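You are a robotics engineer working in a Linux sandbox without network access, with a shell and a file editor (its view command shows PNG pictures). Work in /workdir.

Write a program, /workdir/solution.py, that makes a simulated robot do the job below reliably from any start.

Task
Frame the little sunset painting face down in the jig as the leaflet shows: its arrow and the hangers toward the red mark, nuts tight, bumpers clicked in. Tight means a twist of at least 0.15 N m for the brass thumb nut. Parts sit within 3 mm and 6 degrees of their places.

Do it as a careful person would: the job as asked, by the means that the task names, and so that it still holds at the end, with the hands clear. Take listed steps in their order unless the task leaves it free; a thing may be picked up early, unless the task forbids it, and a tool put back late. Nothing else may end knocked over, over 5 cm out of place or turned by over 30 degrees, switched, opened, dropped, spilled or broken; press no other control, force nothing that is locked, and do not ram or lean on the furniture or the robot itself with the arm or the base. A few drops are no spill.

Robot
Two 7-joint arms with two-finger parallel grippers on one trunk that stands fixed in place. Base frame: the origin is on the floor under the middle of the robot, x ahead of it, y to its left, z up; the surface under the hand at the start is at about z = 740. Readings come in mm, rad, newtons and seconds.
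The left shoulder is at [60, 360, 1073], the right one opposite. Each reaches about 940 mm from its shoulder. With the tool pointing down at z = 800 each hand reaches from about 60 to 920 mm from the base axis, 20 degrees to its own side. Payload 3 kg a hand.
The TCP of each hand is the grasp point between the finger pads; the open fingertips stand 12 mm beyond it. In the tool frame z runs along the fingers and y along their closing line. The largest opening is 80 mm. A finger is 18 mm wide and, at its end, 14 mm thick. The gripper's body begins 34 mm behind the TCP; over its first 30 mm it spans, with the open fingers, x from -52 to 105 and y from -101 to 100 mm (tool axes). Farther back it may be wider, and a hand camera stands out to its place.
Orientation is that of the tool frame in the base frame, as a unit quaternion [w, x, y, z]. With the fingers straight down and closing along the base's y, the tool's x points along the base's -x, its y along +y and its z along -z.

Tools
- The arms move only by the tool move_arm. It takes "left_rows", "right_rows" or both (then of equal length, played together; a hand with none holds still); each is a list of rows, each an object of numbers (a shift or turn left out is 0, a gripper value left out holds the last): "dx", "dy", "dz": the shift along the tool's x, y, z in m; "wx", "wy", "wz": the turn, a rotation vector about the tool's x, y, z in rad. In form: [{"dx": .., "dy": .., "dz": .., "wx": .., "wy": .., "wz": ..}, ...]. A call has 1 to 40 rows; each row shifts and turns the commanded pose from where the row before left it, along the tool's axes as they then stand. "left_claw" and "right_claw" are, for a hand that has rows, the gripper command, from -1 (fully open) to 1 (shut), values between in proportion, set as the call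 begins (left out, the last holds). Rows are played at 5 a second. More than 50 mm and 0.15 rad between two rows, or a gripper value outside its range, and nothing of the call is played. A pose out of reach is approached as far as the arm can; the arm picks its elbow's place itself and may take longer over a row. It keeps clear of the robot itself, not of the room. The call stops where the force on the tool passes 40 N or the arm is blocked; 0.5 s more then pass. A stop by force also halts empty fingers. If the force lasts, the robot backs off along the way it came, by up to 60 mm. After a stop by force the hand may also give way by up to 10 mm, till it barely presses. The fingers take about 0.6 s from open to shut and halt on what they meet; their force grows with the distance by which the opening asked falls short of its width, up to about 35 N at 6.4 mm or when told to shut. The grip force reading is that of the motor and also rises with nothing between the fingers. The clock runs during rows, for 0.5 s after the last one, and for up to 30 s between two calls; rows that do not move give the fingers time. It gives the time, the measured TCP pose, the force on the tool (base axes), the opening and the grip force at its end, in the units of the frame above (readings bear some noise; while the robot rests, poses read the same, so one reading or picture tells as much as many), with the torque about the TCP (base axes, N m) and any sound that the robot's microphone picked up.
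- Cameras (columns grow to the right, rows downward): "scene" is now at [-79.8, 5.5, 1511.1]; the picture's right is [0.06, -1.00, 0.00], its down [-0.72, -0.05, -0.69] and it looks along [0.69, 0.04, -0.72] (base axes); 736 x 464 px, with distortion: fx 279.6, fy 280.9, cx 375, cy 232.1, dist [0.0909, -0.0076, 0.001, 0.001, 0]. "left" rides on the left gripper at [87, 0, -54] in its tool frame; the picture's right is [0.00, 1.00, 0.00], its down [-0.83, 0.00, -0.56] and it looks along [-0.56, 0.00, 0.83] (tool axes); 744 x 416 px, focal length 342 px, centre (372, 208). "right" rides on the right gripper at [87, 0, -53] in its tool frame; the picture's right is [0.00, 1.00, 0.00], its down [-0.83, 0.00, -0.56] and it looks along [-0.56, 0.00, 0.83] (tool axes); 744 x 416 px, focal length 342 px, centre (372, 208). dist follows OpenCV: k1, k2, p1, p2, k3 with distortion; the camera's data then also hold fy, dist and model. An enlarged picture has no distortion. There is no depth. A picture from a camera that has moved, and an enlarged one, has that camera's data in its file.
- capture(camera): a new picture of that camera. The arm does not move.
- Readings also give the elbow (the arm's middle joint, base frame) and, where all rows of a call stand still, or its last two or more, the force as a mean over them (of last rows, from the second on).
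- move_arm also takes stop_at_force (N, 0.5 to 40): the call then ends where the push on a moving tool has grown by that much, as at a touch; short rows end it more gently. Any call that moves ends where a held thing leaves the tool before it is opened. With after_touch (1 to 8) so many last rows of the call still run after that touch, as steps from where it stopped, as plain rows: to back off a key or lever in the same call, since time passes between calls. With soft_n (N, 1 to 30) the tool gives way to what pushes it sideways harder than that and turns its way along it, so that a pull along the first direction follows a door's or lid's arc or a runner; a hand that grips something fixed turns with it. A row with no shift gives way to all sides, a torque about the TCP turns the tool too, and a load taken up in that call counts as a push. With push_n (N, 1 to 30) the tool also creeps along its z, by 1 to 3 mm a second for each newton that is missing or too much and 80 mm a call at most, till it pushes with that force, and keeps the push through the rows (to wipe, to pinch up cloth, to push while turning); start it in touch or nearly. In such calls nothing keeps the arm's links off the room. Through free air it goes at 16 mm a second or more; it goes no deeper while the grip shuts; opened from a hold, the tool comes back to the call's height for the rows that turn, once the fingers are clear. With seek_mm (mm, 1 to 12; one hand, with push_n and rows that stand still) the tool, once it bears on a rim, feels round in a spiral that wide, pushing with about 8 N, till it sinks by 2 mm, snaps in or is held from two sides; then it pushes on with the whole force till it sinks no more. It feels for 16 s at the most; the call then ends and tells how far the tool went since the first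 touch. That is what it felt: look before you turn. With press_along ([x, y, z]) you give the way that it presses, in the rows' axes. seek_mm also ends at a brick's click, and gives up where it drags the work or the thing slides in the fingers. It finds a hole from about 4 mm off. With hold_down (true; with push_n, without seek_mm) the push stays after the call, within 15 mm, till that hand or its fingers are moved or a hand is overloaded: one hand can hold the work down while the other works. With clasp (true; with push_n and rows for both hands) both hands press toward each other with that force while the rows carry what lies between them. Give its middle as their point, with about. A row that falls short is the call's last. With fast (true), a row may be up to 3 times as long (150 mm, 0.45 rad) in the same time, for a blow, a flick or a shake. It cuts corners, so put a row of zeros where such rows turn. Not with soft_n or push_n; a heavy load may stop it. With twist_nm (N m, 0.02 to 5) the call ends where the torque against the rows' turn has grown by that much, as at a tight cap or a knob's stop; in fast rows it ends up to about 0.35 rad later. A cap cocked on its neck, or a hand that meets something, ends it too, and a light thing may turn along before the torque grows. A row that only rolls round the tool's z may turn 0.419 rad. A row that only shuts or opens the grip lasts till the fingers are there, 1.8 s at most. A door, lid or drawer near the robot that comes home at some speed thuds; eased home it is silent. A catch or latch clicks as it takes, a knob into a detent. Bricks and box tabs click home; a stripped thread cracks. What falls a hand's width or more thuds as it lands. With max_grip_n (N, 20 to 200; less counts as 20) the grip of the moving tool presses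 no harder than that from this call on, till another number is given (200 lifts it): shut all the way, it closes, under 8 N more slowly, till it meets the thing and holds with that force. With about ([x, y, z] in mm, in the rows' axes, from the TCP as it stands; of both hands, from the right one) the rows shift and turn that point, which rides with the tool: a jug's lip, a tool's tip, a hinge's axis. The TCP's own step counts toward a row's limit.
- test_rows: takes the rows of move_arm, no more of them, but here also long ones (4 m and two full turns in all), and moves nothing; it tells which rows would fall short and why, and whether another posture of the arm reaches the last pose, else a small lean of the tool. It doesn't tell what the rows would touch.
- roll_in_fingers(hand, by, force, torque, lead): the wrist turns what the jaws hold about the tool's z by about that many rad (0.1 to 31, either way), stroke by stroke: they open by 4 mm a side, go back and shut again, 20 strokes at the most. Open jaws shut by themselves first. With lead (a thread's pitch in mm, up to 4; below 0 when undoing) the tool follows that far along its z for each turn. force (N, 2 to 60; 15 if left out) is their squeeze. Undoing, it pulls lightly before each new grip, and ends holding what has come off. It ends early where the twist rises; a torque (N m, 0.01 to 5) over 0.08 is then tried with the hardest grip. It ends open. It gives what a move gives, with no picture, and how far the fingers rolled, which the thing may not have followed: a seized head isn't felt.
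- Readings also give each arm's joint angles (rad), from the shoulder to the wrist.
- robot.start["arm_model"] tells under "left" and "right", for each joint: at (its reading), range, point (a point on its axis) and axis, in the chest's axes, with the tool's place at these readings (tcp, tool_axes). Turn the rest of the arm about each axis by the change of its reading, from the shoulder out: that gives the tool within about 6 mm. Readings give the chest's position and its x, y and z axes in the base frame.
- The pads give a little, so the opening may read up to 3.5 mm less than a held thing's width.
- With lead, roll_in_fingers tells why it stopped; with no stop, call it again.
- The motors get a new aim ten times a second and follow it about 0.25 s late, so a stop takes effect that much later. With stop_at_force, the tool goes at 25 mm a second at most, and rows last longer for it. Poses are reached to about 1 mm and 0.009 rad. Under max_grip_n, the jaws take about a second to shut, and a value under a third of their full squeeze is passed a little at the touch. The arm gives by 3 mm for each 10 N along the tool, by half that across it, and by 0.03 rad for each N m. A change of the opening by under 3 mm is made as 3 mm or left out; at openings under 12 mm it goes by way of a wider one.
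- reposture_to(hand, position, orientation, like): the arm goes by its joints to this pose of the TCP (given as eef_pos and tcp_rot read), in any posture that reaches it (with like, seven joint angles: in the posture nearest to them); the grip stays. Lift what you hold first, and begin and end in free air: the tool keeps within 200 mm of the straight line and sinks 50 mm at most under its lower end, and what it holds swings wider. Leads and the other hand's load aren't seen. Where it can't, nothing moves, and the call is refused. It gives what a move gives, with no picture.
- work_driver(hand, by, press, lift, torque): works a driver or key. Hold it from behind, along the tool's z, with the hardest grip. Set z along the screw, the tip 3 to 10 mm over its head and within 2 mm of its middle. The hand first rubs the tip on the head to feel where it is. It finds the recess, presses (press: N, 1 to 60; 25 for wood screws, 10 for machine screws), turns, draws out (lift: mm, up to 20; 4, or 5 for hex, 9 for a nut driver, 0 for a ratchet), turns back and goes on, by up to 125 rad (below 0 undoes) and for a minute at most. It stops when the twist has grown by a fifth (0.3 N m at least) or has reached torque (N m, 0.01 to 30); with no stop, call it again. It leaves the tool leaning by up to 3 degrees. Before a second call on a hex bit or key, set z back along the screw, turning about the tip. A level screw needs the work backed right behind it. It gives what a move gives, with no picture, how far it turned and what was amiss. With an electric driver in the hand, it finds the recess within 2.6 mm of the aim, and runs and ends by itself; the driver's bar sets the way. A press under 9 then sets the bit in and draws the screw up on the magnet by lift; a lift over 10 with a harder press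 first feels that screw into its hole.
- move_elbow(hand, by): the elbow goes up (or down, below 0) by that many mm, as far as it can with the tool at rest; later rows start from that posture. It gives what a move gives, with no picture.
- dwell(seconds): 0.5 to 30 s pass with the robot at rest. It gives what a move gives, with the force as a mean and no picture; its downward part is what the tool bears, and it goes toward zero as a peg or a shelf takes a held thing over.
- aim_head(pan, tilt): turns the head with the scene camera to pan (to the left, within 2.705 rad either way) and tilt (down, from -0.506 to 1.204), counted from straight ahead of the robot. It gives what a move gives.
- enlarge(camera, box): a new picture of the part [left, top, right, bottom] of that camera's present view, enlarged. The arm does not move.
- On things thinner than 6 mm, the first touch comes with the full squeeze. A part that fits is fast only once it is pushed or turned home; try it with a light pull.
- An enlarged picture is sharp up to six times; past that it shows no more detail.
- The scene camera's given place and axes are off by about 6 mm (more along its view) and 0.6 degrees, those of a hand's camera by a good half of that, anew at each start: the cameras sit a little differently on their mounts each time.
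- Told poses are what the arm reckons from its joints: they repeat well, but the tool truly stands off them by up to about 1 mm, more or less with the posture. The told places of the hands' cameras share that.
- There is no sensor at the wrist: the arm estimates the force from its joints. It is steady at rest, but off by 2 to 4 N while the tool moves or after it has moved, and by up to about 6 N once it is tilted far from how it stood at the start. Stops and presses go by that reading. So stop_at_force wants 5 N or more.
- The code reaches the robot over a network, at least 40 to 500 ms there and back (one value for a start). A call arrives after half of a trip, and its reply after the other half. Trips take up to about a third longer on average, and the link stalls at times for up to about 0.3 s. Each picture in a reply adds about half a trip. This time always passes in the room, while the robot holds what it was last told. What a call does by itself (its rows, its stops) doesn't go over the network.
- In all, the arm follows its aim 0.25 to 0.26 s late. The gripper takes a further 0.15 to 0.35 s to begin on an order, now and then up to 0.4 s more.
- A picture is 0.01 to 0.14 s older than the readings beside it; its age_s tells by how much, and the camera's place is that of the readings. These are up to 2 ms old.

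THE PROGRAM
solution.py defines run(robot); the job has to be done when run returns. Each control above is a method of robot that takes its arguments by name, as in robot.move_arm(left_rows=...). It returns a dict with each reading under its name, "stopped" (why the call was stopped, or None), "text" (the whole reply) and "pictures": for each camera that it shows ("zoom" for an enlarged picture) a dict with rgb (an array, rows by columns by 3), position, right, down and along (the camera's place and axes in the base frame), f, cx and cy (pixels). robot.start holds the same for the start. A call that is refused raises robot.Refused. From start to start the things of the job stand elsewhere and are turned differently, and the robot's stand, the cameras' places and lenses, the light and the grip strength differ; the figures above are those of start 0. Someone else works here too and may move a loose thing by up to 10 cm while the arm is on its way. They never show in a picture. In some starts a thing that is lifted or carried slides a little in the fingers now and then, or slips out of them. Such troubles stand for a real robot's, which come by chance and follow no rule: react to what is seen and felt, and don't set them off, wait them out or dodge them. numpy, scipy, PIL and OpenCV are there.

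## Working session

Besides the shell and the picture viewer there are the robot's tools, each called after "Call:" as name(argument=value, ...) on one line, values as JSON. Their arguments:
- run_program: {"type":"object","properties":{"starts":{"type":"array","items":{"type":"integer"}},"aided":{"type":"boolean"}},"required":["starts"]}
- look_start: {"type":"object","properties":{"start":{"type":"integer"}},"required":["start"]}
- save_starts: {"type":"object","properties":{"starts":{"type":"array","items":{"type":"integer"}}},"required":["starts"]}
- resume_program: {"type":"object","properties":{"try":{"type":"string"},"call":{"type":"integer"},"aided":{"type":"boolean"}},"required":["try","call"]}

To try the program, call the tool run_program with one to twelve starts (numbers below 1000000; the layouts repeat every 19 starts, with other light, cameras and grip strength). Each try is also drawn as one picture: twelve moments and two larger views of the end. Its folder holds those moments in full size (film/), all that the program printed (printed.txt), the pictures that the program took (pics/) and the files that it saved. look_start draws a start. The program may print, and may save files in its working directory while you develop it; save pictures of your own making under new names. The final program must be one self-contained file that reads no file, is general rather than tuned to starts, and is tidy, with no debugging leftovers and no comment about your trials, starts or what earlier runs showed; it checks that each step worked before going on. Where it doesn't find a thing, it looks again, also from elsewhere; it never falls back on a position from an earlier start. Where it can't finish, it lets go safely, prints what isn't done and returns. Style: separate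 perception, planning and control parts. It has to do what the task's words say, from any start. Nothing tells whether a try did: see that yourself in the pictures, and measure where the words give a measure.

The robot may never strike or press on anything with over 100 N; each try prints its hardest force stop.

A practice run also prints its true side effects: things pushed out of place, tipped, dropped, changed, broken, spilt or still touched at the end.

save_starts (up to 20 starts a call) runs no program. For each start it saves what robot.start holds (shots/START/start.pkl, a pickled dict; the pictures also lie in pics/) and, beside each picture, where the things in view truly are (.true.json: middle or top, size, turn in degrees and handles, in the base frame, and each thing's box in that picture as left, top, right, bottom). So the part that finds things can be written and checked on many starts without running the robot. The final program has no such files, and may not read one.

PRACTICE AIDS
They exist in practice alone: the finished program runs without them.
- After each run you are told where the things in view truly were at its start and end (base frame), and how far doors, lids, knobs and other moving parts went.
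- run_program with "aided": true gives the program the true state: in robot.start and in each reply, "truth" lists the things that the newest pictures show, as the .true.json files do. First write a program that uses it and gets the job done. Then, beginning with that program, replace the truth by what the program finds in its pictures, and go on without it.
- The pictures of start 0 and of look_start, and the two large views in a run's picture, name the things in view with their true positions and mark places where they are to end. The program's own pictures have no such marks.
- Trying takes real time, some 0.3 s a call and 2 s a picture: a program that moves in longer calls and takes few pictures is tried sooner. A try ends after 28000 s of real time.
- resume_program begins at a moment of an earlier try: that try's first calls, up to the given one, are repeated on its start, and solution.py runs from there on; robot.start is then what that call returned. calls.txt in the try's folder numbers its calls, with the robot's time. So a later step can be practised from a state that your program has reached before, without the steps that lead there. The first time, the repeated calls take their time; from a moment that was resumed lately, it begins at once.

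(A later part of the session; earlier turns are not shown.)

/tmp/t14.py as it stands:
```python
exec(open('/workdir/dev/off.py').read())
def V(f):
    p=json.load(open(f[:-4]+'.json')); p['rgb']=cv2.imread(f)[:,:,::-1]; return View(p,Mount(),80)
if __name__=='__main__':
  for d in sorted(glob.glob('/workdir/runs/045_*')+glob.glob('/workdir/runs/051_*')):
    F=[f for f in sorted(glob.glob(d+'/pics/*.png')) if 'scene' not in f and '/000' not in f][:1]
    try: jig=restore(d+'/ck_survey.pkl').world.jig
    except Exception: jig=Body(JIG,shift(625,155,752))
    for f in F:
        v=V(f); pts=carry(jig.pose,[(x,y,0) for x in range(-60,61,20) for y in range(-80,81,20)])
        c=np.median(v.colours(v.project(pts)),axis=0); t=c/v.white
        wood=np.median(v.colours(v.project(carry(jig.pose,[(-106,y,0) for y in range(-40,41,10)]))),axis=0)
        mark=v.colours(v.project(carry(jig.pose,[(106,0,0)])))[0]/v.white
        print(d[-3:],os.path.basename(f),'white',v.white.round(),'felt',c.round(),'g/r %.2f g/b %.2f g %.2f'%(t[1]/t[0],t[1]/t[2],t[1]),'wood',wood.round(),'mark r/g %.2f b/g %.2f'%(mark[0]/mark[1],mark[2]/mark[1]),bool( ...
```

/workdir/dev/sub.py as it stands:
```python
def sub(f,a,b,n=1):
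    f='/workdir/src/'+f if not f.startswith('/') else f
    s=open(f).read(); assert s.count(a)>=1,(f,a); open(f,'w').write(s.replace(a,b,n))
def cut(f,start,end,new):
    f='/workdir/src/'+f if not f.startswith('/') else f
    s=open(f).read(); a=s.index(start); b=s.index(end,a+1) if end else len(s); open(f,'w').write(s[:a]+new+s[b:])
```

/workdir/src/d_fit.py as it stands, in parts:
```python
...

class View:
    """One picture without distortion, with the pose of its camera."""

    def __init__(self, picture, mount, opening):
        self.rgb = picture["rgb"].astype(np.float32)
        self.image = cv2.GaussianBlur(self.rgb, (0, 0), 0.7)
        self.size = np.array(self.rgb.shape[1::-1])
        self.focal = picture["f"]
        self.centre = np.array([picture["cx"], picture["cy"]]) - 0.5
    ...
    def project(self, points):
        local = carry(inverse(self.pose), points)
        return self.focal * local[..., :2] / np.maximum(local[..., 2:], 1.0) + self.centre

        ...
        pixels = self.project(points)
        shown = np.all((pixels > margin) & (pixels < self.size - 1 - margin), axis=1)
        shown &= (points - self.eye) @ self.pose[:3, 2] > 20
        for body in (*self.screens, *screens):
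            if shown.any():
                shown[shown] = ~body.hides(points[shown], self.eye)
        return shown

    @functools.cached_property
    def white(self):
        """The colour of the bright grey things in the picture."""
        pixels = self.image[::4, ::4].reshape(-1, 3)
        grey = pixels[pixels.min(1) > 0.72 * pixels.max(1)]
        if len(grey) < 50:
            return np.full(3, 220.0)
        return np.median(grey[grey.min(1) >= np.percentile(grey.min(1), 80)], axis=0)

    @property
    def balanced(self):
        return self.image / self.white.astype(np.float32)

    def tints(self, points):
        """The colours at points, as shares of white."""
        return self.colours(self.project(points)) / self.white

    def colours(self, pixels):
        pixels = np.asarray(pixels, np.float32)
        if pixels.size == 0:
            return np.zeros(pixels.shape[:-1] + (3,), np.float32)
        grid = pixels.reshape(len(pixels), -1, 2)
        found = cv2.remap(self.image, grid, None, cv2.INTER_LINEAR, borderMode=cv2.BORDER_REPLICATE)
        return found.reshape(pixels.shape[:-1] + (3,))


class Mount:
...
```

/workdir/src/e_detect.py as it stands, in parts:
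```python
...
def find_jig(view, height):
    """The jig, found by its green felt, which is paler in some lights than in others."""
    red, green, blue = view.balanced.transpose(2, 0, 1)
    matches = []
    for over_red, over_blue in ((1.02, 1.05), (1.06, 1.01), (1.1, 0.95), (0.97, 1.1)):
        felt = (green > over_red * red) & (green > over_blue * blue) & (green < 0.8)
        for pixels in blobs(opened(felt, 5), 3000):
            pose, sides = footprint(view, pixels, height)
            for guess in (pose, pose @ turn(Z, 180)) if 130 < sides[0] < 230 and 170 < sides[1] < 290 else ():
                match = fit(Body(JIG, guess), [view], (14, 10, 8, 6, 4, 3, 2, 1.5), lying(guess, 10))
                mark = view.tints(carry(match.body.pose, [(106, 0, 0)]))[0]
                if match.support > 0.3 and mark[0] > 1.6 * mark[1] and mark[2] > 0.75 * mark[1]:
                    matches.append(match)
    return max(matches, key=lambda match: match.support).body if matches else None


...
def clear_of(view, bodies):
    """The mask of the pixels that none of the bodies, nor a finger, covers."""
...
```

```bash
cd /workdir && python3 - <<'EOF'
exec(open('/workdir/dev/sub.py').read())
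cut('d_fit.py','    @functools.cached_property\n    def white(self):','    def colours(self, pixels):','''    @functools.cached_property
    def white(self):
        """The colour of the bright grey things in the picture. Its cast is taken from those not overexposed."""
        def brightest(pixels):
            return np.median(pixels[pixels.min(1) >= np.percentile(pixels.min(1), 80)], axis=0)

        pixels = self.image[::4, ::4].reshape(-1, 3)
        grey = pixels[pixels.min(1) > 0.72 * pixels.max(1)]
        sound = grey[grey.max(1) < OVEREXPOSED]
        if len(sound) < 50:
            return np.full(3, 220.0, np.float32)
        return brightest(sound) * np.max(brightest(grey) / brightest(sound))

    def balance(self, colours):
        """Colours as shares of white. An overexposed channel is taken to be as bright as the brightest."""
        tints = colours / self.white
        return np.where(colours < OVEREXPOSED, tints, tints.max(-1, keepdims=True))

    @property
    def balanced(self):
        return self.balance(self.image)

    def tints(self, points):
        return self.balance(self.colours(self.project(points)))

''')
sub('d_fit.py','class View:','OVEREXPOSED = 250.0\n\n\nclass View:')
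sub('e_detect.py','((1.02, 1.05), (1.06, 1.01), (1.1, 0.95), (0.97, 1.1))','((1.02, 1.05), (1.06, 1.01), (1.1, 0.95), (0.94, 0.9))')
sub('e_detect.py','(green > over_blue * blue) & (green < 0.8)\n','(green > over_blue * blue) & (green < 0.8) & clear_of(view, [])\n')
EOF
head -8 src/d_fit.py; python3 /tmp/t14.py | cut -c1-110 | grep "^146\|^15[01]\|False"; grep -n "^\[\|skew\|screw\|height\|Setb\|CHECK" runs/051_start148/log.txt | sed -n '/CHECKPOINT clips/,$p' | head -64 | cut -c1-110
```

```text
# =============================================================================
# Perception: pictures, and fitting shapes to the edges in them.
# =============================================================================

OVEREXPOSED = 250.0


class View:
146 005_left.png white [288. 254. 222.] felt [138. 135. 111.] g/r 1.12 g/b 1.07 g 0.53 wood [191. 136.  87.] m
150 005_left.png white [260. 260. 255.] felt [138. 155. 142.] g/r 1.12 g/b 1.07 g 0.60 wood [206. 166. 123.] m
151 005_left.png white [266. 253. 237.] felt [135. 143. 126.] g/r 1.11 g/b 1.06 g 0.57 wood [182. 140.  95.] m
194:CHECKPOINT clips call 508 t=989.4 real=1843
195:[508 d115] nut [ 539. -352.  746.] right lean 0 w22 -> ('nut', 3)
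208:  height ('nut', 3) 4.84
213:  height ('nut', 3) 4.86
214:  skew 3 0.14
216:  screw 0.3 True
221:  height ('nut', 3) -0.07
222:  skew 3 0.55
223:[590 d132] nut [ 438. -151.  753.] left lean 0 w22 -> ('nut', 1)
236:  height ('nut', 1) 5.01
241:  height ('nut', 1) 4.9
242:  skew 1 0.34
244:  screw 0.3 True
249:  height ('nut', 1) 0.26
250:  skew 1 0.5
251:[672 d149] nut [698.  -9. 746.] left lean 0 w22 -> ('nut', 0)
264:  height ('nut', 0) 5.5
269:  height ('nut', 0) 5.35
270:  skew 0 1.11
272:  screw 0.3 True
277:  height ('nut', 0) 0.8
278:  skew 0 0.13
279:[752 d166] nut [374. 110. 746.] left lean 0 w22 -> ('nut', 2)
292:  height ('nut', 2) 5.14
297:  height ('nut', 2) 5.19
298:  skew 2 0.15
300:  screw 0.3 True
305:  height ('nut', 2) 0.29
306:  skew 2 5.41
311:  height ('nut', 2) 0.29
312:  skew 2 5.36
314:  screw 0.3 True
319:  height ('nut', 2) 0.22
320:  skew 2 5.45
325:  height ('nut', 2) 0.33
326:  skew 2 5.5
328:  screw 0.3 True
333:  height ('nut', 2) 0.2
334:  skew 2 5.5
335:[885 d199] ! None
336:Setback: the clip is not square yet.
337:CHECKPOINT sb2 call 885 t=1747.3 real=3109
342:  height ('nut', 2) 0.33
343:  skew 2 5.24
348:  height ('nut', 2) 0.29
349:  skew 2 5.45
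351:  screw 0.3 True
356:  height ('nut', 2) 0.29
357:  skew 2 5.29
362:  height ('nut', 2) 0.29
363:  skew 2 5.45
365:  screw 0.3 True
370:  height ('nut', 2) 0.23
371:  skew 2 5.14
376:  height ('nut', 2) 0.25
377:  skew 2 5.42
379:  screw 0.3 True
384:  height ('nut', 2) 0.2
385:  skew 2 5.2
386:[968 d227] ! None
387:Setback: the clip is not square yet.
388:CHECKPOINT sb3 call 968 t=1903.8 real=3283
393:  height ('nut', 2) 0.31
394:  skew 2 5.2
```

```bash
cd /workdir && wc -l src/*.py && ls dev old runs | head -150
```

```text
   115 src/a_geometry.py
   202 src/b_shapes.py
   237 src/c_parts.py
   314 src/d_fit.py
   514 src/e_detect.py
    76 src/f_kinematics.py
   148 src/g_world.py
   436 src/h_plan.py
   196 src/i_arm.py
    71 src/j_crew.py
   209 src/k_look.py
   366 src/l_skills.py
   112 src/m_job.py
  2996 total
dev:
ba.py
base0.py
build.sh
cal17.pkl
cal4.pkl
collect1.py
collect2.py
debug.py
dry.py
lib.py
lint.py
m.py
m_bar.py
m_fing.py
m_jig.py
m_jig2.py
m_nut.py
m_small.py
measure.py
mont.py
off.py
stock
sub.py
t_small.py
x1.py
x10.py
x11.py
x12.py
x13.py
x14.py
x15.py
x16.py
x17.py
x18.py
x2.py
x3.py
x4.py
x5.py
x6.py
x7.py
x8.py
x9.py
x_survey.py
xs.py

old:
src_043
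src_044b
src_051
src_ctx2

runs:
002_start0
003_start0
004_start0
005_start0
006_start19
007_start19
008_start17
009_start4
010_start0
011_start0
011_start1
011_start2
011_start3
012_start2
013_start2
014_start2
015_start2
016_start2
017_start2
018_start2
018_start6
019_start2
020_start2
021_start2
022_start2
023_start2
024_start2
025_start2
026_start2
027_start2
028_start2
029_start2
030_start2
031_start2
032_start0
032_start1
032_start3
032_start4
032_start5
032_start7
033_start10
033_start11
033_start12
033_start13
033_start14
033_start8
033_start9
034_start15
034_start16
034_start17
034_start18
034_start2
034_start6
035_start15
035_start16
035_start2
035_start6
036_start21
036_start24
036_start25
036_start27
036_start29
036_start32
037_start29
038_start29
039_start38
039_start39
039_start41
039_start42
039_start45
039_start47
039_start49
041_start47
042_start40
042_start42
042_start43
042_start44
042_start45
042_start46
042_start48
043_start50
043_start51
043_start52
043_start53
043_start54
043_start55
043_start56
044_start120
044_start121
044_start122
044_start123
044_start124
044_start125
044_start126
044_start127
044_start128
044_start129
```

```bash
cd /workdir && cat src/l_skills.py
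```

```text
# =============================================================================
# Control: taking parts, putting them down and building them in.
# =============================================================================

def changed_plan(plan, tool):
    """Takes note that a closer look has upset a plan. If that keeps happening, other poses are to be preferred."""
    plan.part.doubts += 1
    if plan.part.doubts > 2:
        plan.arm.mishaps.append(tool)


def take(crew, plan):
    """Picks a part up and lifts it clear. Returns False if it lies otherwise than planned for."""
    world, arm, part, grip = crew.world, plan.arm, plan.part, plan.grip
    planned = part.pose
    crew.travel(arm, part.pose @ grip.tool)
    arm.move(rest=1, opening=plan.opening)
    examine(world, arm, part, thorough=True)
    if (distance(part.pose, planned) > 6 or angle_apart(part.pose, planned) > 12
            or not world.admits(raised(part.pose @ grip.tool, 0.5), plan.opening, part)):
        changed_plan(plan, planned @ grip.tool)
        return False
    arm.move(raised(part.pose @ grip.tool, 40), rest=2)
    examine(world, arm, part)
    tool = part.pose @ grip.tool
    drop = tool[2, 3] - arm.pose[2, 3]
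    aim = raised(arm.aim, drop) @ inverse(raised(arm.pose, drop)) @ tool
    if arm.move(raised(aim, 25), aim, step=10, stop_at_force=12) and distance(arm.pose, tool) > 2.5:
        raise Setback(f"something is in the way of the {NAMES[part.shape]}", part.middle)
    offset = (inverse(arm.pose) @ tool)[:3, 3] * (1, 0, 1)
    arm.move(rest=1, opening=0)
    if abs(arm.opening + 1.2 - grip.width) > 3:
        arm.move(rest=1, opening=min(plan.opening, arm.opening + 6))
        raise Setback(f"the fingers missed the {NAMES[part.shape]}", part.middle)
    world.loose.remove(part)
    arm.load = Body(part.shape, shift(*offset) @ inverse(grip.tool))
    arm.lower(-70, step=20, rest=1)
    check_load(arm, arm.look(carry(arm.pose, arm.load.corners), 6))
    return True


def put_down(crew, plan):
    """Sets the load down at a free spot, and looks how it has come to lie."""
    world, arm, part = crew.world, plan.arm, plan.part
    tool = plan.goal @ plan.grip.tool
    crew.travel(arm, tool)
    arm.move(raised(tool, 25))
    arm.move(tool, step=5, stop_at_force=12, rest=1)
    body = arm.let_go(10)
    part.pose, part.views = laid_flat(body, ground_under(body.middle, world.bodies(), world.table)).pose, []
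    world.loose.append(part)
    arm.move(raised(arm.aim, 40), raised(placed(swing(tool[:3, 2], -Z) @ tool, tool[:3, 3]), 90), rest=2)
    examine(world, arm, part, thorough=True)


def unload(crew, arm):
    """Sets the load down on whatever lies under it. Returns it."""
    arm.lower(arm.pose[2, 3] - crew.world.table, step=5, stop_at_force=12)
    body = arm.let_go(20)
    arm.lower(-60, step=20)
    return body


def drag(crew, plan):
    """Draws a part along the ground, under the shut fingertips or between them."""
    world, arm, part, planned = crew.world, plan.arm, plan.part, plan.part.pose
    crew.travel(arm, plan.tool)
    arm.move(rest=1, opening=max(30, plan.opening))
    examine(world, arm, part, thorough=True)
    if distance(part.pose, planned) > 4 or angle_apart(part.pose, planned) > 12:
        return changed_plan(plan, plan.tool)
    tool = shift(*(part.pose - planned)[:3, 3]) @ plan.tool
    arm.mishaps.append(tool)
    arm.move(raised(tool, 25), opening=plan.opening, rest=2)
    arm.move(raised(tool, 6), step=10, rest=1, stop_at_force=12)
    arm.feel_down(tool[2, 3] - (0 if plan.opening else 3))
    if plan.opening:
        arm.move(rest=1, opening=0)
    arm.move(shift(*plan.way + 1.5 * Z * bool(plan.opening)) @ arm.aim, step=4, rest=1, stop_at_force=22)
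    arm.move(rest=1, opening=plan.opening)
    moved = Body(part.shape, shift(*(arm.pose - tool)[:2, 3]) @ part.pose)
    part.pose, part.views = laid_flat(moved, ground_under(moved.middle, world.bodies(part), world.table)).pose, []
    arm.lower(-80, step=20, rest=1)
    arm.move(rest=1, opening=max(30, plan.opening))
    examine(world, arm, part, thorough=True)


def hover(crew, plan, height):
    """Holds the load over its place and looks at both. Returns the tool's pose for that place."""
    world, arm = crew.world, plan.arm
    spin = inverse(world.goal(plan.place)) @ plan.goal
    arm.move(raised(plan.goal, height) @ inverse(arm.load.pose), rest=2)
    corners = arm.load.shape.corners
    view = arm.look(np.vstack([carry(arm.pose @ arm.load.pose, corners), carry(raised(plan.goal, 6), corners)]), 14)
    check_load(arm, view)
    sight_hosts(world, view, plan.place, [Body(arm.load.shape, view.tool @ arm.load.pose)])
    plan.goal = world.goal(plan.place) @ spin
    return plan.goal @ inverse(arm.load.pose)


NUT_SPAN = 33.0  # the opening of the fingers round a nut on its stud
# For each kind of part, heights over its place: where it meets the rim, where it is surely in, where it is let go.
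ENTRIES = {PEG: (13.0, 9.0, 7.0), PAINTING: (16.4, 2.5, -0.5), CLIP: (20.0, 14.5, 1.0),
           NUT: (14.3, 9.5, 6.5), BUMPER: (HOLE_DEPTH, 4.5, 3.0)}


def enter(crew, plan):
    """Brings the load into its pocket or hole, or onto its stud."""
    arm, shape = plan.arm, plan.part.shape
    rim, inside, release = ENTRIES[shape]
    crew.travel(arm, plan.goal @ inverse(arm.load.pose))
    for attempt in range(5):
        tool = hover(crew, plan, rim + 15)
        arm.move(raised(tool, rim + 4))
        arm.settle(raised(tool, rim + 3))
        entered = arm.feel_down(tool[2, 3] + inside)
        touched = arm.pose[2, 3] - tool[2, 3]
        if not entered and attempt >= (2 if shape is PEG else 0):
            arm.wiggle(7) if shape is PAINTING else arm.press(6, seek_mm=3)
            entered = arm.pose[2, 3] - tool[2, 3] < inside + 1.5
        if entered:
            arm.feel_down(tool[2, 3] + release)
            return
        if shape is not PAINTING:
            arm.correct_load(rim - touched)
    raise Setback(f"the {NAMES[shape]} does not go into its place", plan.goal[:3, 3])


def clicks_home(arm):
    """Presses harder and harder till there is a snap. Returns whether there was one."""
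    arm.link.sounds.clear()
    for force in (14, 21, 28):
        arm.press(force, rest=8)
        if any("snap" in sound or "click" in sound for sound in arm.link.sounds):
            return True
    return False


def seat(crew, plan):
    """Builds in a part other than a bar, and looks whether it is in its place."""
    world, arm, place, shape = crew.world, plan.arm, plan.place, plan.part.shape
    enter(crew, plan)
    clicked = shape is BUMPER and clicks_home(arm)
    if shape is BUMPER:
        arm.lower(-2)
    arm.let_go()
    world.built[place] = Body(shape, plan.goal)
    arm.lower(-60 if shape is PAINTING else -35, step=12, rest=2)
    sight_part(world, arm, place, 2.0 * (shape is NUT))
    if clicked:
        world.fast.add(place)


def seat_bar(crew, plan):
    """Lays a bar into the jig and slides it against the blocks."""
    world, arm, shape = crew.world, plan.arm, plan.part.shape

    def jig_shift(view, bar):
        """How the jig seems displaced from this posture of the arm."""
        return sighted(view, world.jig, [bar, *world.bodies(world.jig)]).body.pose @ inverse(world.jig.pose)

    crew.travel(arm, plan.goal @ inverse(arm.load.pose))
    for tolerance in (2, 3, 4):
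        arm.move(raised(plan.goal, 35) @ inverse(arm.load.pose), rest=2)
        view = arm.look()
        check_load(arm, view)
        tool = jig_shift(view, Body(shape, view.tool @ arm.load.pose)) @ plan.goal @ inverse(arm.load.pose)
        arm.move(raised(tool, 25))
        arm.settle(raised(tool, 24))
        arm.lower(arm.pose[2, 3] - tool[2, 3] + 1.5, step=3, stop_at_force=12)
        if arm.pose[2, 3] - tool[2, 3] < tolerance:
            break
    else:
        raise Setback(f"the {NAMES[shape]} does not go down into the jig", plan.goal[:3, 3])
    arm.move(shift(*-2 * plan.goal[:3, 1]) @ arm.aim, step=1, rest=1)
    arm.let_go(10)
    arm.lower(-45, step=15, rest=2)
    view = arm.look()
    local = jig_shift(view, Body(shape, plan.goal))
    match = sighted(view, Body(shape, local @ plan.goal), world.bodies(), about=(0.02, 0.02, 1))
    pose = inverse(local) @ match.body.pose
    if match.credit < 0.5:
        raise Setback(f"the {NAMES[shape]} is not in its place", plan.goal[:3, 3])
    if distance(pose, plan.goal) < 1.6 and angle_apart(pose, plan.goal) < 1:
        world.built[plan.place] = Body(shape, pose)
    else:
        world.loose.append(Part(shape, pose))


@contextlib.contextmanager
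def or_put_back(crew, plan):
    """If a step goes wrong with the part still in the hand, puts it back where it lay."""
    try:
        yield
    except Setback:
        plan.part.failures += 1
        plan.arm.mishaps.append(plan.part.pose @ plan.grip.tool)
        if plan.arm.load:
            plan.goal = plan.part.pose
            put_down(crew, plan)
        raise


def carry_out(crew, plan):
    """Takes a part where a plan says."""
    if isinstance(plan, Drag):
        return drag(crew, plan)
    with or_put_back(crew, plan):
        if take(crew, plan):
            (put_down if plan.place is None else seat_bar if plan.part.shape in BARS else seat)(crew, plan)


def press_home(crew, place):
    """Presses on a peg or a bumper with the tips of the shut fingers."""
    world, body = crew.world, crew.world.built[place]
    arm, tool = plan_upright(world, crew.arms, body.middle + (body.shape.high[2] + FINGER_TIP) * Z, 0, body)
    crew.travel(arm, tool)
    arm.move(raised(tool, 30), opening=0)
    arm.move(raised(tool, 3), step=10)
    if body.shape is PEG:
        arm.press(8, rest=4)
        arm.press(24, rest=6)
    clicked = body.shape is BUMPER and clicks_home(arm)
    height = arm.pose[2, 3] - (world.goal(place)[2, 3] + body.shape.high[2] + FINGER_TIP)
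    arm.lower(-35, step=12)
    arm.move(rest=2, opening=40)
    sight_part(world, arm, place)
    if height > 1.8 and not clicked:
        del world.built[place]
        raise Setback(f"the {NAMES[body.shape]} does not go home", body.middle)
    world.fast.add(place)


def square_clip(crew, side):
    """Turns a clip square to its bar, by shutting the fingers on its long end."""
    world, place = crew.world, ("clip", side)
    tools = [world.goal(place) @ grip.tool for grip in grips_from_above((21, 0, 1.5), (0, 180), 14)]
    leans = [angle_between(tool[:3, 2], -Z) for tool in tools]
    costs = np.array([arm.chain.solve(tools)[1] + leans for arm in crew.arms])
    a, t = np.unravel_index(costs.argmin(), costs.shape)
    arm, tool = crew.arms[a], tools[t]
    crew.travel(arm, tool)
    arm.move(raised(tool, 25), opening=26)
    arm.move(tool, step=8, stop_at_force=12)
    arm.move(rest=1, opening=0)
    arm.move(rest=1, opening=26)
    arm.lower(-35, step=12)


def run_down(arm, seat_point, height):
    """Screws a nut down from a height. Returns whether it came to hold well over the twist asked for."""
    def come_to(level):
        plumb = swing(arm.aim[:3, 2], -Z) @ arm.aim
        arm.move(placed(plumb, seat_point + max(level, 0.5) * Z), step=12, opening=NUT_SPAN)

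    stroke = 5.2
    for _ in range(math.ceil(max(height, 0) / 0.65) + 2):
        arm.roll(arm.roll_room()[0] + 0.35)
        come_to(height)
        arm.move(rest=1, opening=0)
        if abs(arm.opening - 20) > 3:
            arm.move(rest=1, opening=NUT_SPAN)
            raise Setback("the fingers missed the nut", seat_point)
        stopped = arm.roll(stroke, twist_nm=0.35)
        arm.move(rest=1, opening=NUT_SPAN)
        if stopped:
            break
        height -= THREAD_PITCH * stroke / (2 * math.pi)
    arm.roll(arm.roll_room().mean())
    for torque in (0.3, 0.3, 0.3, 0.25, 0.2):
        come_to(height)
        height -= 1.5
        if arm.screw(torque):
            return True
    return False


def tighten(crew, place):
    """Tightens a nut, with its clip square to the bar."""
    world, side, grip = crew.world, place[1], (3.5 + FINGER_TIP) * Z
    arm, tool = plan_upright(world, crew.arms, world.built[place].pose[:3, 3] + grip, NUT_SPAN, world.built[place])

    def inspect(height):
        """How high the nut stands, and how far its clip is turned."""
        crew.travel(arm, tool)
        arm.move(raised(tool, 35), opening=NUT_SPAN, rest=2)
        return sight_part(world, arm, place, height), sight_skew(world, arm, side)

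    height, skew = inspect(world.built[place].pose[2, 3] - world.goal(place)[2, 3] - 2)
    for tolerance in (4, 4.5, 5):
        if skew > 3:
            square_clip(crew, side)
            height, skew = inspect(height - 2)
        tight = run_down(arm, world.goal(place)[:3, 3] + grip, height)
        arm.lower(-35, step=12, opening=NUT_SPAN)
        height, skew = inspect(-1)
        if skew < tolerance:
            break
    else:
        raise Setback("the clip is not square yet")
    if height > 2.2 or not tight:
        raise Setback("the nut is not tight yet")
    world.fast.add(place)


def sight_painting(world, arm, painting):
    """Brings the pose of the painting on its rack up to date."""
    view = arm.look()
    match = fit(painting, [view], (4, 3, 2, 1.5, 1), lying(painting.pose, 0.1), world.screens(painting))
    if match.support < 0.4:
        world.loose.remove(painting)
        raise Setback("the painting is not where it was", painting.middle)
    painting.pose = match.body.pose


def hook_painting(crew, arm, painting, aside):
    """Lifts the painting off its rack by its end."""
    world = crew.world
    crew.travel(arm, raised(hook_path(painting, aside)[0], 60))
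    arm.move(rest=1, opening=80)
    for height in (40, 0):
        arm.move(raised(hook_path(painting, aside)[0], height), step=20, rest=2)
        sight_painting(world, arm, painting)
    path = hook_path(painting, aside)
    if arm.move(*path[:3], step=6, rest=1, stop_at_force=12):
        arm.move(path[1], path[0], step=10)
        raise Setback("something is in the way under the painting", painting.middle)
    arm.move(*path[3:], step=8)
    arm.move(rest=2, opening=0)
    if abs(arm.opening - PAINTING_THICKNESS) > 3:
        arm.move(rest=1, opening=80)
        arm.move(*path[::-1], step=8)
        raise Setback("the fingers missed the painting", painting.middle)
    world.loose.remove(painting)
    arm.load = Body(PAINTING, placed(np.round(inverse(path[-1]) @ painting.pose), (0, 8, 80)))
    arm.load.pose[0, 3] = (inverse(path[-1]) @ painting.pose)[0, 3]
    arm.lower(-120, step=20, rest=1)
    check_load(arm, arm.look())


def hand_over(crew, giver):
    """Turns the painting over and passes it to the other hand. Returns the grip of that hand."""
    taker = crew.other(giver)
    pose, grip = plan_handover(crew.world, giver, taker)
    crew.swing(giver, pose)
    offered = Body(PAINTING, giver.pose @ giver.load.pose)
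    crew.travel(taker, offered.pose @ grip.tool @ shift(z=-100), alone=False)
    taker.move(rest=1, opening=40)
    for back in (45, 0):
        view = taker.look()
        match = fit(offered, [view], (6, 4, 3, 2, 1.5, 1, 0.7), Prior(offered.pose, (5, 5, 5), (3, 3, 3)))
        giver.check_hold(None)
        offered = match.body
        taker.move(offered.pose @ grip.tool @ shift(z=-back), step=15, rest=2)
    offset = (inverse(taker.pose) @ offered.pose @ grip.tool)[:3, 3] * (1, 0, 1)
    taker.move(rest=1, opening=0)
    if abs(taker.opening + 1 - CROSSBAR) > 3:
        taker.move(rest=1, opening=40)
        taker.move(taker.aim @ shift(z=-100))
        raise Setback("the other hand missed the painting")
    taker.load = Body(PAINTING, shift(*offset) @ inverse(grip.tool))
    giver.let_go(35)
    giver.move(giver.aim @ shift(z=-120), step=25)
    return grip
```

```bash
cd /workdir && cat src/m_job.py src/k_look.py src/j_crew.py
```

```text
# =============================================================================
# The job.
# =============================================================================

class Stuck(Exception):
    """The job cannot be taken any further."""


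def lift_painting(crew, painting):
    """Takes the painting off its rack, once nothing is in the way there or in the frame."""
    world = crew.world
    hook = plan_hook(world, crew.arms, painting)
    if hook is None:
        raise Setback("no finger gets under the painting", painting.middle)
    arm, aside, in_the_way = hook
    if in_the_way:
        return carry_out(crew, plan_for(world, crew.arms, in_the_way))
    rescan(crew, world.jig.pose[:3, 3], 130.0)
    if not world.strays() and painting in world.loose:
        hook_painting(crew, arm, painting, aside)


def frame_painting(crew, giver):
    """Turns over the painting that a hand holds by its end, and lays it into the frame."""
    world, place = crew.world, ("painting", 0)
    grip = hand_over(crew, giver)
    plan = Plan(Part(PAINTING, world.goal(place)), crew.other(giver), grip, CROSSBAR, place, world.goal(place))
    with or_put_back(crew, plan):
        seat(crew, plan)


def advance(crew):
    """Does the next thing that is due. Returns False when nothing is left to do."""
    world, arms = crew.world, crew.arms
    for arm in arms:
        if arm.load:
            frame_painting(crew, arm)
            return True
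    for place, body in world.built.items():
        if body.shape in PROUD and place not in world.fast:
            (tighten if body.shape is NUT else press_home)(crew, place)
            return True
    if world.step() is None:
        return False
    shape, places = world.step()
    parts = [part for part in world.loose if part.certain and part.shape is shape]
    if shape not in LIES and world.strays():
        carry_out(crew, plan_for(world, arms, world.strays()))
    elif not parts:
        if not search(crew, shape):
            raise Stuck(f"no {NAMES[shape]} is to be found")
    elif shape is PAINTING and not upright(parts[0]):
        lift_painting(crew, parts[0])
    else:
        carry_out(crew, plan_for(world, arms, parts, places))
    return True


def recover(crew, point):
    """After a setback: empties the hands, but for the painting held by its end, and looks round a point."""
    for arm in crew.arms:
        if arm.load and not (arm.load.shape is PAINTING and abs(arm.load.pose[1, 2]) > 0.7):
            point = unload(crew, arm).middle
    if point is not None and not any(arm.load for arm in crew.arms):
        rescan(crew, point)


def build(crew):
    """Goes through the leaflet. After a setback it looks again, and goes on from what it finds."""
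    setbacks, pending = 0, None
    for _ in range(200):
        try:
            if pending:
                pending, point = None, pending.point
                recover(crew, point)
            if not advance(crew):
                return
        except Setback as setback:
            print(f"Setback: {setback}.")
            setbacks, pending = setbacks + 1, setback
            if setbacks > 30:
                raise Stuck(setback) from setback
    raise Stuck("it takes too many moves")


def withdraw(crew):
    """Sets down whatever is still held, and takes both hands clear."""
    for arm in crew.arms:
        with contextlib.suppress(Setback, crew.link.robot.Refused):
            if arm.load:
                unload(crew, arm)
            crew.park(arm)


def undone(world):
    """What the job still lacks."""
    lacks = [(shape, place, world is not None and place in world.built) for shape, places in STEPS for place in places]
    return [f"{NAMES[shape]} not {'fast' if built else 'in place'}" for shape, place, built in lacks
            if not built or shape in PROUD and place not in world.fast]


def run(robot):
    crew = Crew(robot)
    try:
        survey(crew)
        build(crew)
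    except (Setback, Stuck, robot.Refused) as reason:
        print(f"Stopped: {reason}.")
    finally:
        withdraw(crew)
    lacks = undone(crew.world)
    print("Not done: " + ", ".join(lacks) + "." if lacks else "The painting is framed.")
# =============================================================================
# Control: looking about.
# =============================================================================

def spot_jig(crew):
    """Looks for the jig from one place after another. Returns the view that shows it."""
    height = 750.0
    for arm, x, y, span, yaw in ((crew.left, 600, 100, 470, 0), (crew.right, 550, -100, 470, 0),
                                 (crew.left, 650, 250, 420, 180), (crew.right, 650, -250, 420, 180),
                                 (crew.left, 500, 400, 420, 0), (crew.right, 500, -400, 420, 0)):
        if crew.view_of([arm], (x, y, height), span, [(yaw, lean, abs(lean - 15) / 10) for lean in range(-25, 36, 10)]):
            view = arm.look()
            jig = find_jig(view, height)
            if jig:
                crew.world = World(jig)
                return view
    raise Setback("the jig is nowhere to be seen")


def spot_leaflet(crew):
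    """Looks for the leaflet from one place after another. Returns it, or None."""
    jig = crew.world.jig
    for arm, aside, span, yaw in ((crew.left, 0, 420, 0), (crew.right, -60, 460, 20), (crew.left, 80, 460, -10)):
        if crew.view_of([arm], carry(jig.pose, (310, aside, 50)), span, slanting(yaw, 45)):
            leaflet = find_leaflet(arm.look(), jig)
            if leaflet:
                return leaflet
    return None


def survey(crew):
    """Finds the jig, calibrates both cameras on it, and finds the other things."""
    tops, slants, fingers = [], [spot_jig(crew)], []
    world, jig = crew.world, crew.world.jig
    for arm, rows, sides in ((crew.left, (60, 400), ((-90, 35), (-25, 45))),
                             (crew.right, (-180, -420), ((90, 40), (25, 45)))):
        for x, y, yaw in ((-80, rows[0], 0), (-80, rows[1], 0), (100, rows[1], 180), (100, rows[0], 180)):
            if crew.view_of([arm], carry(jig.pose, (x, y, -7)), 330, from_above(yaw)):
                tops.append(arm.look())
        fingers.append(arm.look(carry(arm.pose, box_corners((-9, 9), (-56, 56), (-8, 11)))))
        for yaw, lean in sides:
            if crew.view_of([arm], jig.pose[:3, 3], 290, slanting(yaw, lean)):
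                slants.append(arm.look())
    jig.pose = calibrate(jig, tops + slants).body.pose
    for view in fingers:
        calibrate_fingers(view)
    world.fixtures += filter(None, [spot_leaflet(crew), find_easel_kit(tops, jig)])
    take_stock(world, tops + slants, world.about_jig)
    world.span_table()
    for shape in (PAINTING, BOARD):
        if world.missing(shape):
            search(crew, shape)
    settle_doubts(crew, LIES)


def take_stock(world, views, wanted):
    """Brings what is known of the loose things up to date at the places that are wanted."""
    for part in [part for part in world.loose if wanted(part.middle)]:
        screens = world.screens(part)
        showing = views_of(part.middle + 0.3 * Z * np.ptp(part.corners[:, 2]), views, screens)
        prior = Prior(part.pose, (2, 2, 1), (2, 2, 4))
        if not part.certain or showing and fit(part, showing, (2, 1.5, 1), prior, screens).credit < 0.45:
            world.loose.remove(part)
    if world.missing(PAINTING):
        painting = find_painting(views, world.table) or find_painting_back(views, world.bodies(), world.table)
        world.loose += [Part(PAINTING, painting.pose)] if painting else []
        if painting and world.missing(RACK):
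            spot = (*painting.middle[:2], world.table)
            world.fixtures.append(set_down(RACK, turn(Z, heading(painting.pose[:3, 0])), spot))
    if world.missing(BOARD):
        world.fixtures += filter(None, [find_board(views, world.table, [world.jig, *world.screens()])])
    if any(world.missing(shape) for shape in BARS):
        for match in find_bars(views, world.bodies(), world.table, wanted):
            if world.missing(match.body.shape) > 0:
                world.loose.append(Part(match.body.shape, match.body.pose, max(match.support, 0.6)))
    if any(world.missing(shape) > 0 for shape in LIES):
        for match in find_small(views, world.bodies(), world.table, wanted):
            support = match.support if world.missing(match.body.shape) > 0 else min(match.support, 0.5)
            world.loose.append(Part(match.body.shape, match.body.pose, support,
                                    views_of(match.body.middle - 6 * Z, views, world.screens(), 3)))


def rescan(crew, point, radius=165.0, yaws=(0, 180)):
    """Looks over the surroundings of a point again, from two sides."""
    world, views = crew.world, []
    point = np.r_[point[:2], ground_under(point, world.bodies(), world.table)]
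    for yaw in yaws:
        arm = crew.view_of(crew.arms, point, 140 + 1.15 * radius, from_above(yaw))
        if arm:
            arm.move(rest=1, opening=80)
            views.append(arm.look(point[None], radius + 20))
    take_stock(world, views, lambda spot: math.dist(spot[:2], point[:2]) < radius and world.top.gap(spot[None])[0] < 30)
    adopt(world, views)


def settle_doubts(crew, shapes):
    """Looks closely at what might be missing parts of these kinds."""
    world = crew.world
    while True:
        doubts = [part for part in world.loose
                  if not part.certain and part.shape in shapes and world.missing(part.shape) > 0]
        if not doubts:
            return
        point = max(doubts, key=lambda part: part.support).middle
        rescan(crew, point, 30.0)
        world.loose = [part for part in world.loose if part.certain or np.linalg.norm((part.middle - point)[:2]) > 30]


def search(crew, shape):
    """Looks for a missing part over the whole work place, and again from other sides. Returns whether one turned up."""
    world, missing = crew.world, crew.world.missing(shape)
    settle_doubts(crew, [shape])
    points = [carry(world.jig.pose, (x, y, 0)) for y in (-200, 0, -400, 200, 420) for x in (-90, 110)]
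    for yaws, point in itertools.product(((40, 220), (-70, 110)), points):
        if world.missing(shape) < missing:
            break
        rescan(crew, point, 160.0, yaws)
        settle_doubts(crew, [shape])
    return world.missing(shape) < missing


def examine(world, arm, part, thorough=False):
    """Looks closely at a loose part and brings its pose up to date."""
    view = arm.look(part.corners, 20 if thorough else 14)
    earlier = part.views if stance(part)[2] > 3 else []
    match = refit([view, *earlier], part, world.bodies(part), world.table, thorough)
    if match.credit < 0.5:
        world.loose.remove(part)
        raise Setback(f"the {NAMES[part.shape]} is not where it was", part.middle)
    part.pose, part.support, part.views = match.body.pose, max(match.support, 0.6), [view, *earlier[:2]]


def check_load(arm, view):
    """Finds how the held part truly sits in the fingers."""
    guess = Body(arm.load.shape, view.tool @ arm.load.pose)
    match = held(view, guess)
    if match.credit < 0.45 or match.body.pose[2, 2] > 0 and wrong_way_up(match.body, view):
        raise Setback(f"the {NAMES[guess.shape]} sits askew in the fingers", guess.middle)
    arm.load = Body(guess.shape, inverse(view.tool) @ alike(match.body, guess.pose))


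def sight_hosts(world, view, place, screens):
    """Brings the bars round a place up to date, as they show from this posture of the arm."""
    for host in world.hosts(place):
        match = sighted(view, host, [*screens, *world.screens(host)])
        host.pose = match.body.pose


def but_bars(screens):
    """The screens that can hide a place, which lies in or on the bars."""
    return [body for body in screens if body.shape not in BARS]


def found_in(world, views, place, body, height=0.0):
    """The body as it shows in a place, about so high over it, or None if it is not there."""
    goal = alike(Body(body.shape, world.goal(place)), body.pose)
    screens = world.screens(body)
    if body.shape in LIES and not coloured_top(Body(body.shape, goal), views, but_bars(screens)):
        return None
    if body.shape is PEG:
        return Body(PEG, goal)
    play, about = (0.3, (0.5, 0.5, 2)) if body.shape in PROUD else (1.0, (1, 1, 4))
    matches = [sighted(views[0], Body(body.shape, raised(goal, height + more)), screens, (play, play, 3), about)
               for more in ((0, 3, 6) if body.shape in PROUD else (0,))]
    match = max(matches, key=lambda match: match.merit)
    return match.body if match.support > 0.45 and world.sits(match.body, place) else None


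def adopt(world, views):
    """Counts the parts that are due, and show in their places, as built in. Bars are laid anew instead."""
    shape, places = world.step() or (None, ())
    for place in places if shape not in BARS else ():
        body = Body(shape, world.goal(place))
        showing = views_of(body.middle, views, but_bars(world.screens()))
        there = [part for part in world.loose if part.overlaps(body) or body.overlaps(part)]
        if shape in LIES:
            wrong = [part for part in there if part.certain and not world.sits(part, place)]
            body = showing and not wrong and found_in(world, showing, place, body)
        else:
            right = [part for part in there if part.shape is shape and world.sits(part, place)]
            body = right and Body(shape, right[0].pose)
        if body:
            world.loose = [part for part in world.loose if part not in there]
            world.built[place] = body


def sight_skew(world, arm, side):
    """Looks how far the clip under a nut is turned from square to its bar, in degrees."""
    nut, goal = world.built["nut", side], world.goal(("clip", side))
    view = arm.look(nut.corners, 30)
    square = placed(goal, (*nut.pose[:2, 3], goal[2, 3]))
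    matches = [sighted(view, Body(CLIP, square @ turn(Z, yaw)), [nut], (1, 1, 0.02), (0.02, 0.02, 5))
               for yaw in range(-15, 16, 5)]
    return abs(heading((inverse(goal) @ max(matches, key=lambda match: match.support).body.pose)[:3, 0]))


def sight_part(world, arm, place, height=0.0):
    """Looks at the part in a place, which should stand about so high over it. Returns how high it does."""
    body = world.built.pop(place)
    world.fast.discard(place)
    view = arm.look(body.corners, 22)
    sight_hosts(world, view, place, [body])
    found = found_in(world, [view], place, body, height)
    if found is None:
        raise Setback(f"the {NAMES[body.shape]} is not in its place", body.middle)
    world.built[place] = found
    return found.pose[2, 3] - world.goal(place)[2, 3]


class Crew:
    """Both arms, and how they get about over the table."""

    CRUISE = 135.0  # the tool's height over the table between two places

    def __init__(self, robot):
        self.link = Link(robot)
        self.arms = self.left, self.right = [Arm(self.link, side) for side in ("left", "right")]
        self.world = None

    def other(self, arm):
        return self.right if arm is self.left else self.left

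    def cruising(self, pose):
        """The pose over this one at the height for travel."""
        return pose if self.world is None else raised(pose, max(0.0, self.world.table + self.CRUISE - pose[2, 3]))

    def rise(self, arm):
        if distance(self.cruising(arm.pose), arm.pose) > 10:
            arm.move(self.cruising(arm.pose))

    def park(self, arm):
        if not arm.parked:
            self.swing(arm, shift(*arm.chain.points[0] * (1, 1.45, 1) + (270, 0, -20)) @ DOWN)
            arm.parked = True

    def travel(self, arm, pose, alone=True):
        """Takes the tool to the travel height over a pose, in the posture that suits that pose."""
        if alone:
            self.park(self.other(arm))
        arm.parked = False
        self.swing(arm, pose)

    def swing(self, arm, pose):
        target = self.cruising(pose)
        joints, strain = arm.chain.solve([pose, target])
        followed, reached = arm.chain.follow(target[None], joints[0], rounds=12)
        joints = followed[0] if reached[0] and np.isfinite(strain[0]) else joints[1]
        if distance(arm.pose, target) < 1 and angle_apart(arm.pose, target) < 1:
            return
        self.rise(arm)
        if self.free_swing(arm, joints) and arm.swing_to(joints, target):
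            return
        for wrist in (arm.joints[6], joints[6]):
            arm.swing_to(np.r_[(arm.joints[0] + joints[0]) / 2, -0.15, 0, 2.2, 0, 0.8, wrist])
        if not arm.swing_to(joints, target):
            raise Setback(f"the {arm.side} arm does not get where it should")

    def free_swing(self, arm, joints):
        """Whether the hand and its load stay clear of everything while the joints run to these angles."""
        if self.world is None:
            return True
        riders = [Body(PALM, np.eye(4)), Body(finger_shape(round(arm.opening)), np.eye(4))]
        riders += [arm.load] if arm.load else []
        tools = arm.chain.forward(np.linspace(arm.joints, joints, 16))[0]
        gaps = [min(self.world.clearance(Body(rider.shape, tool @ rider.pose), beyond=25) for rider in riders)
                for tool in tools]
        return min(gaps) >= min(gaps[0], gaps[-1], 25) - 3

    def view_of(self, arms, target, span, ways):
        """Takes one of the arms to look at a target. Returns the arm, or None if neither can."""
        arm, tool = plan_sight(self.world, arms, target, span, ways)
        if arm:
            try:
                self.travel(arm, tool)
            except Setback:
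                return self.view_of([other for other in arms if other is not arm], target, span, ways)
            arm.move(tool, rest=2)
        return arm
```

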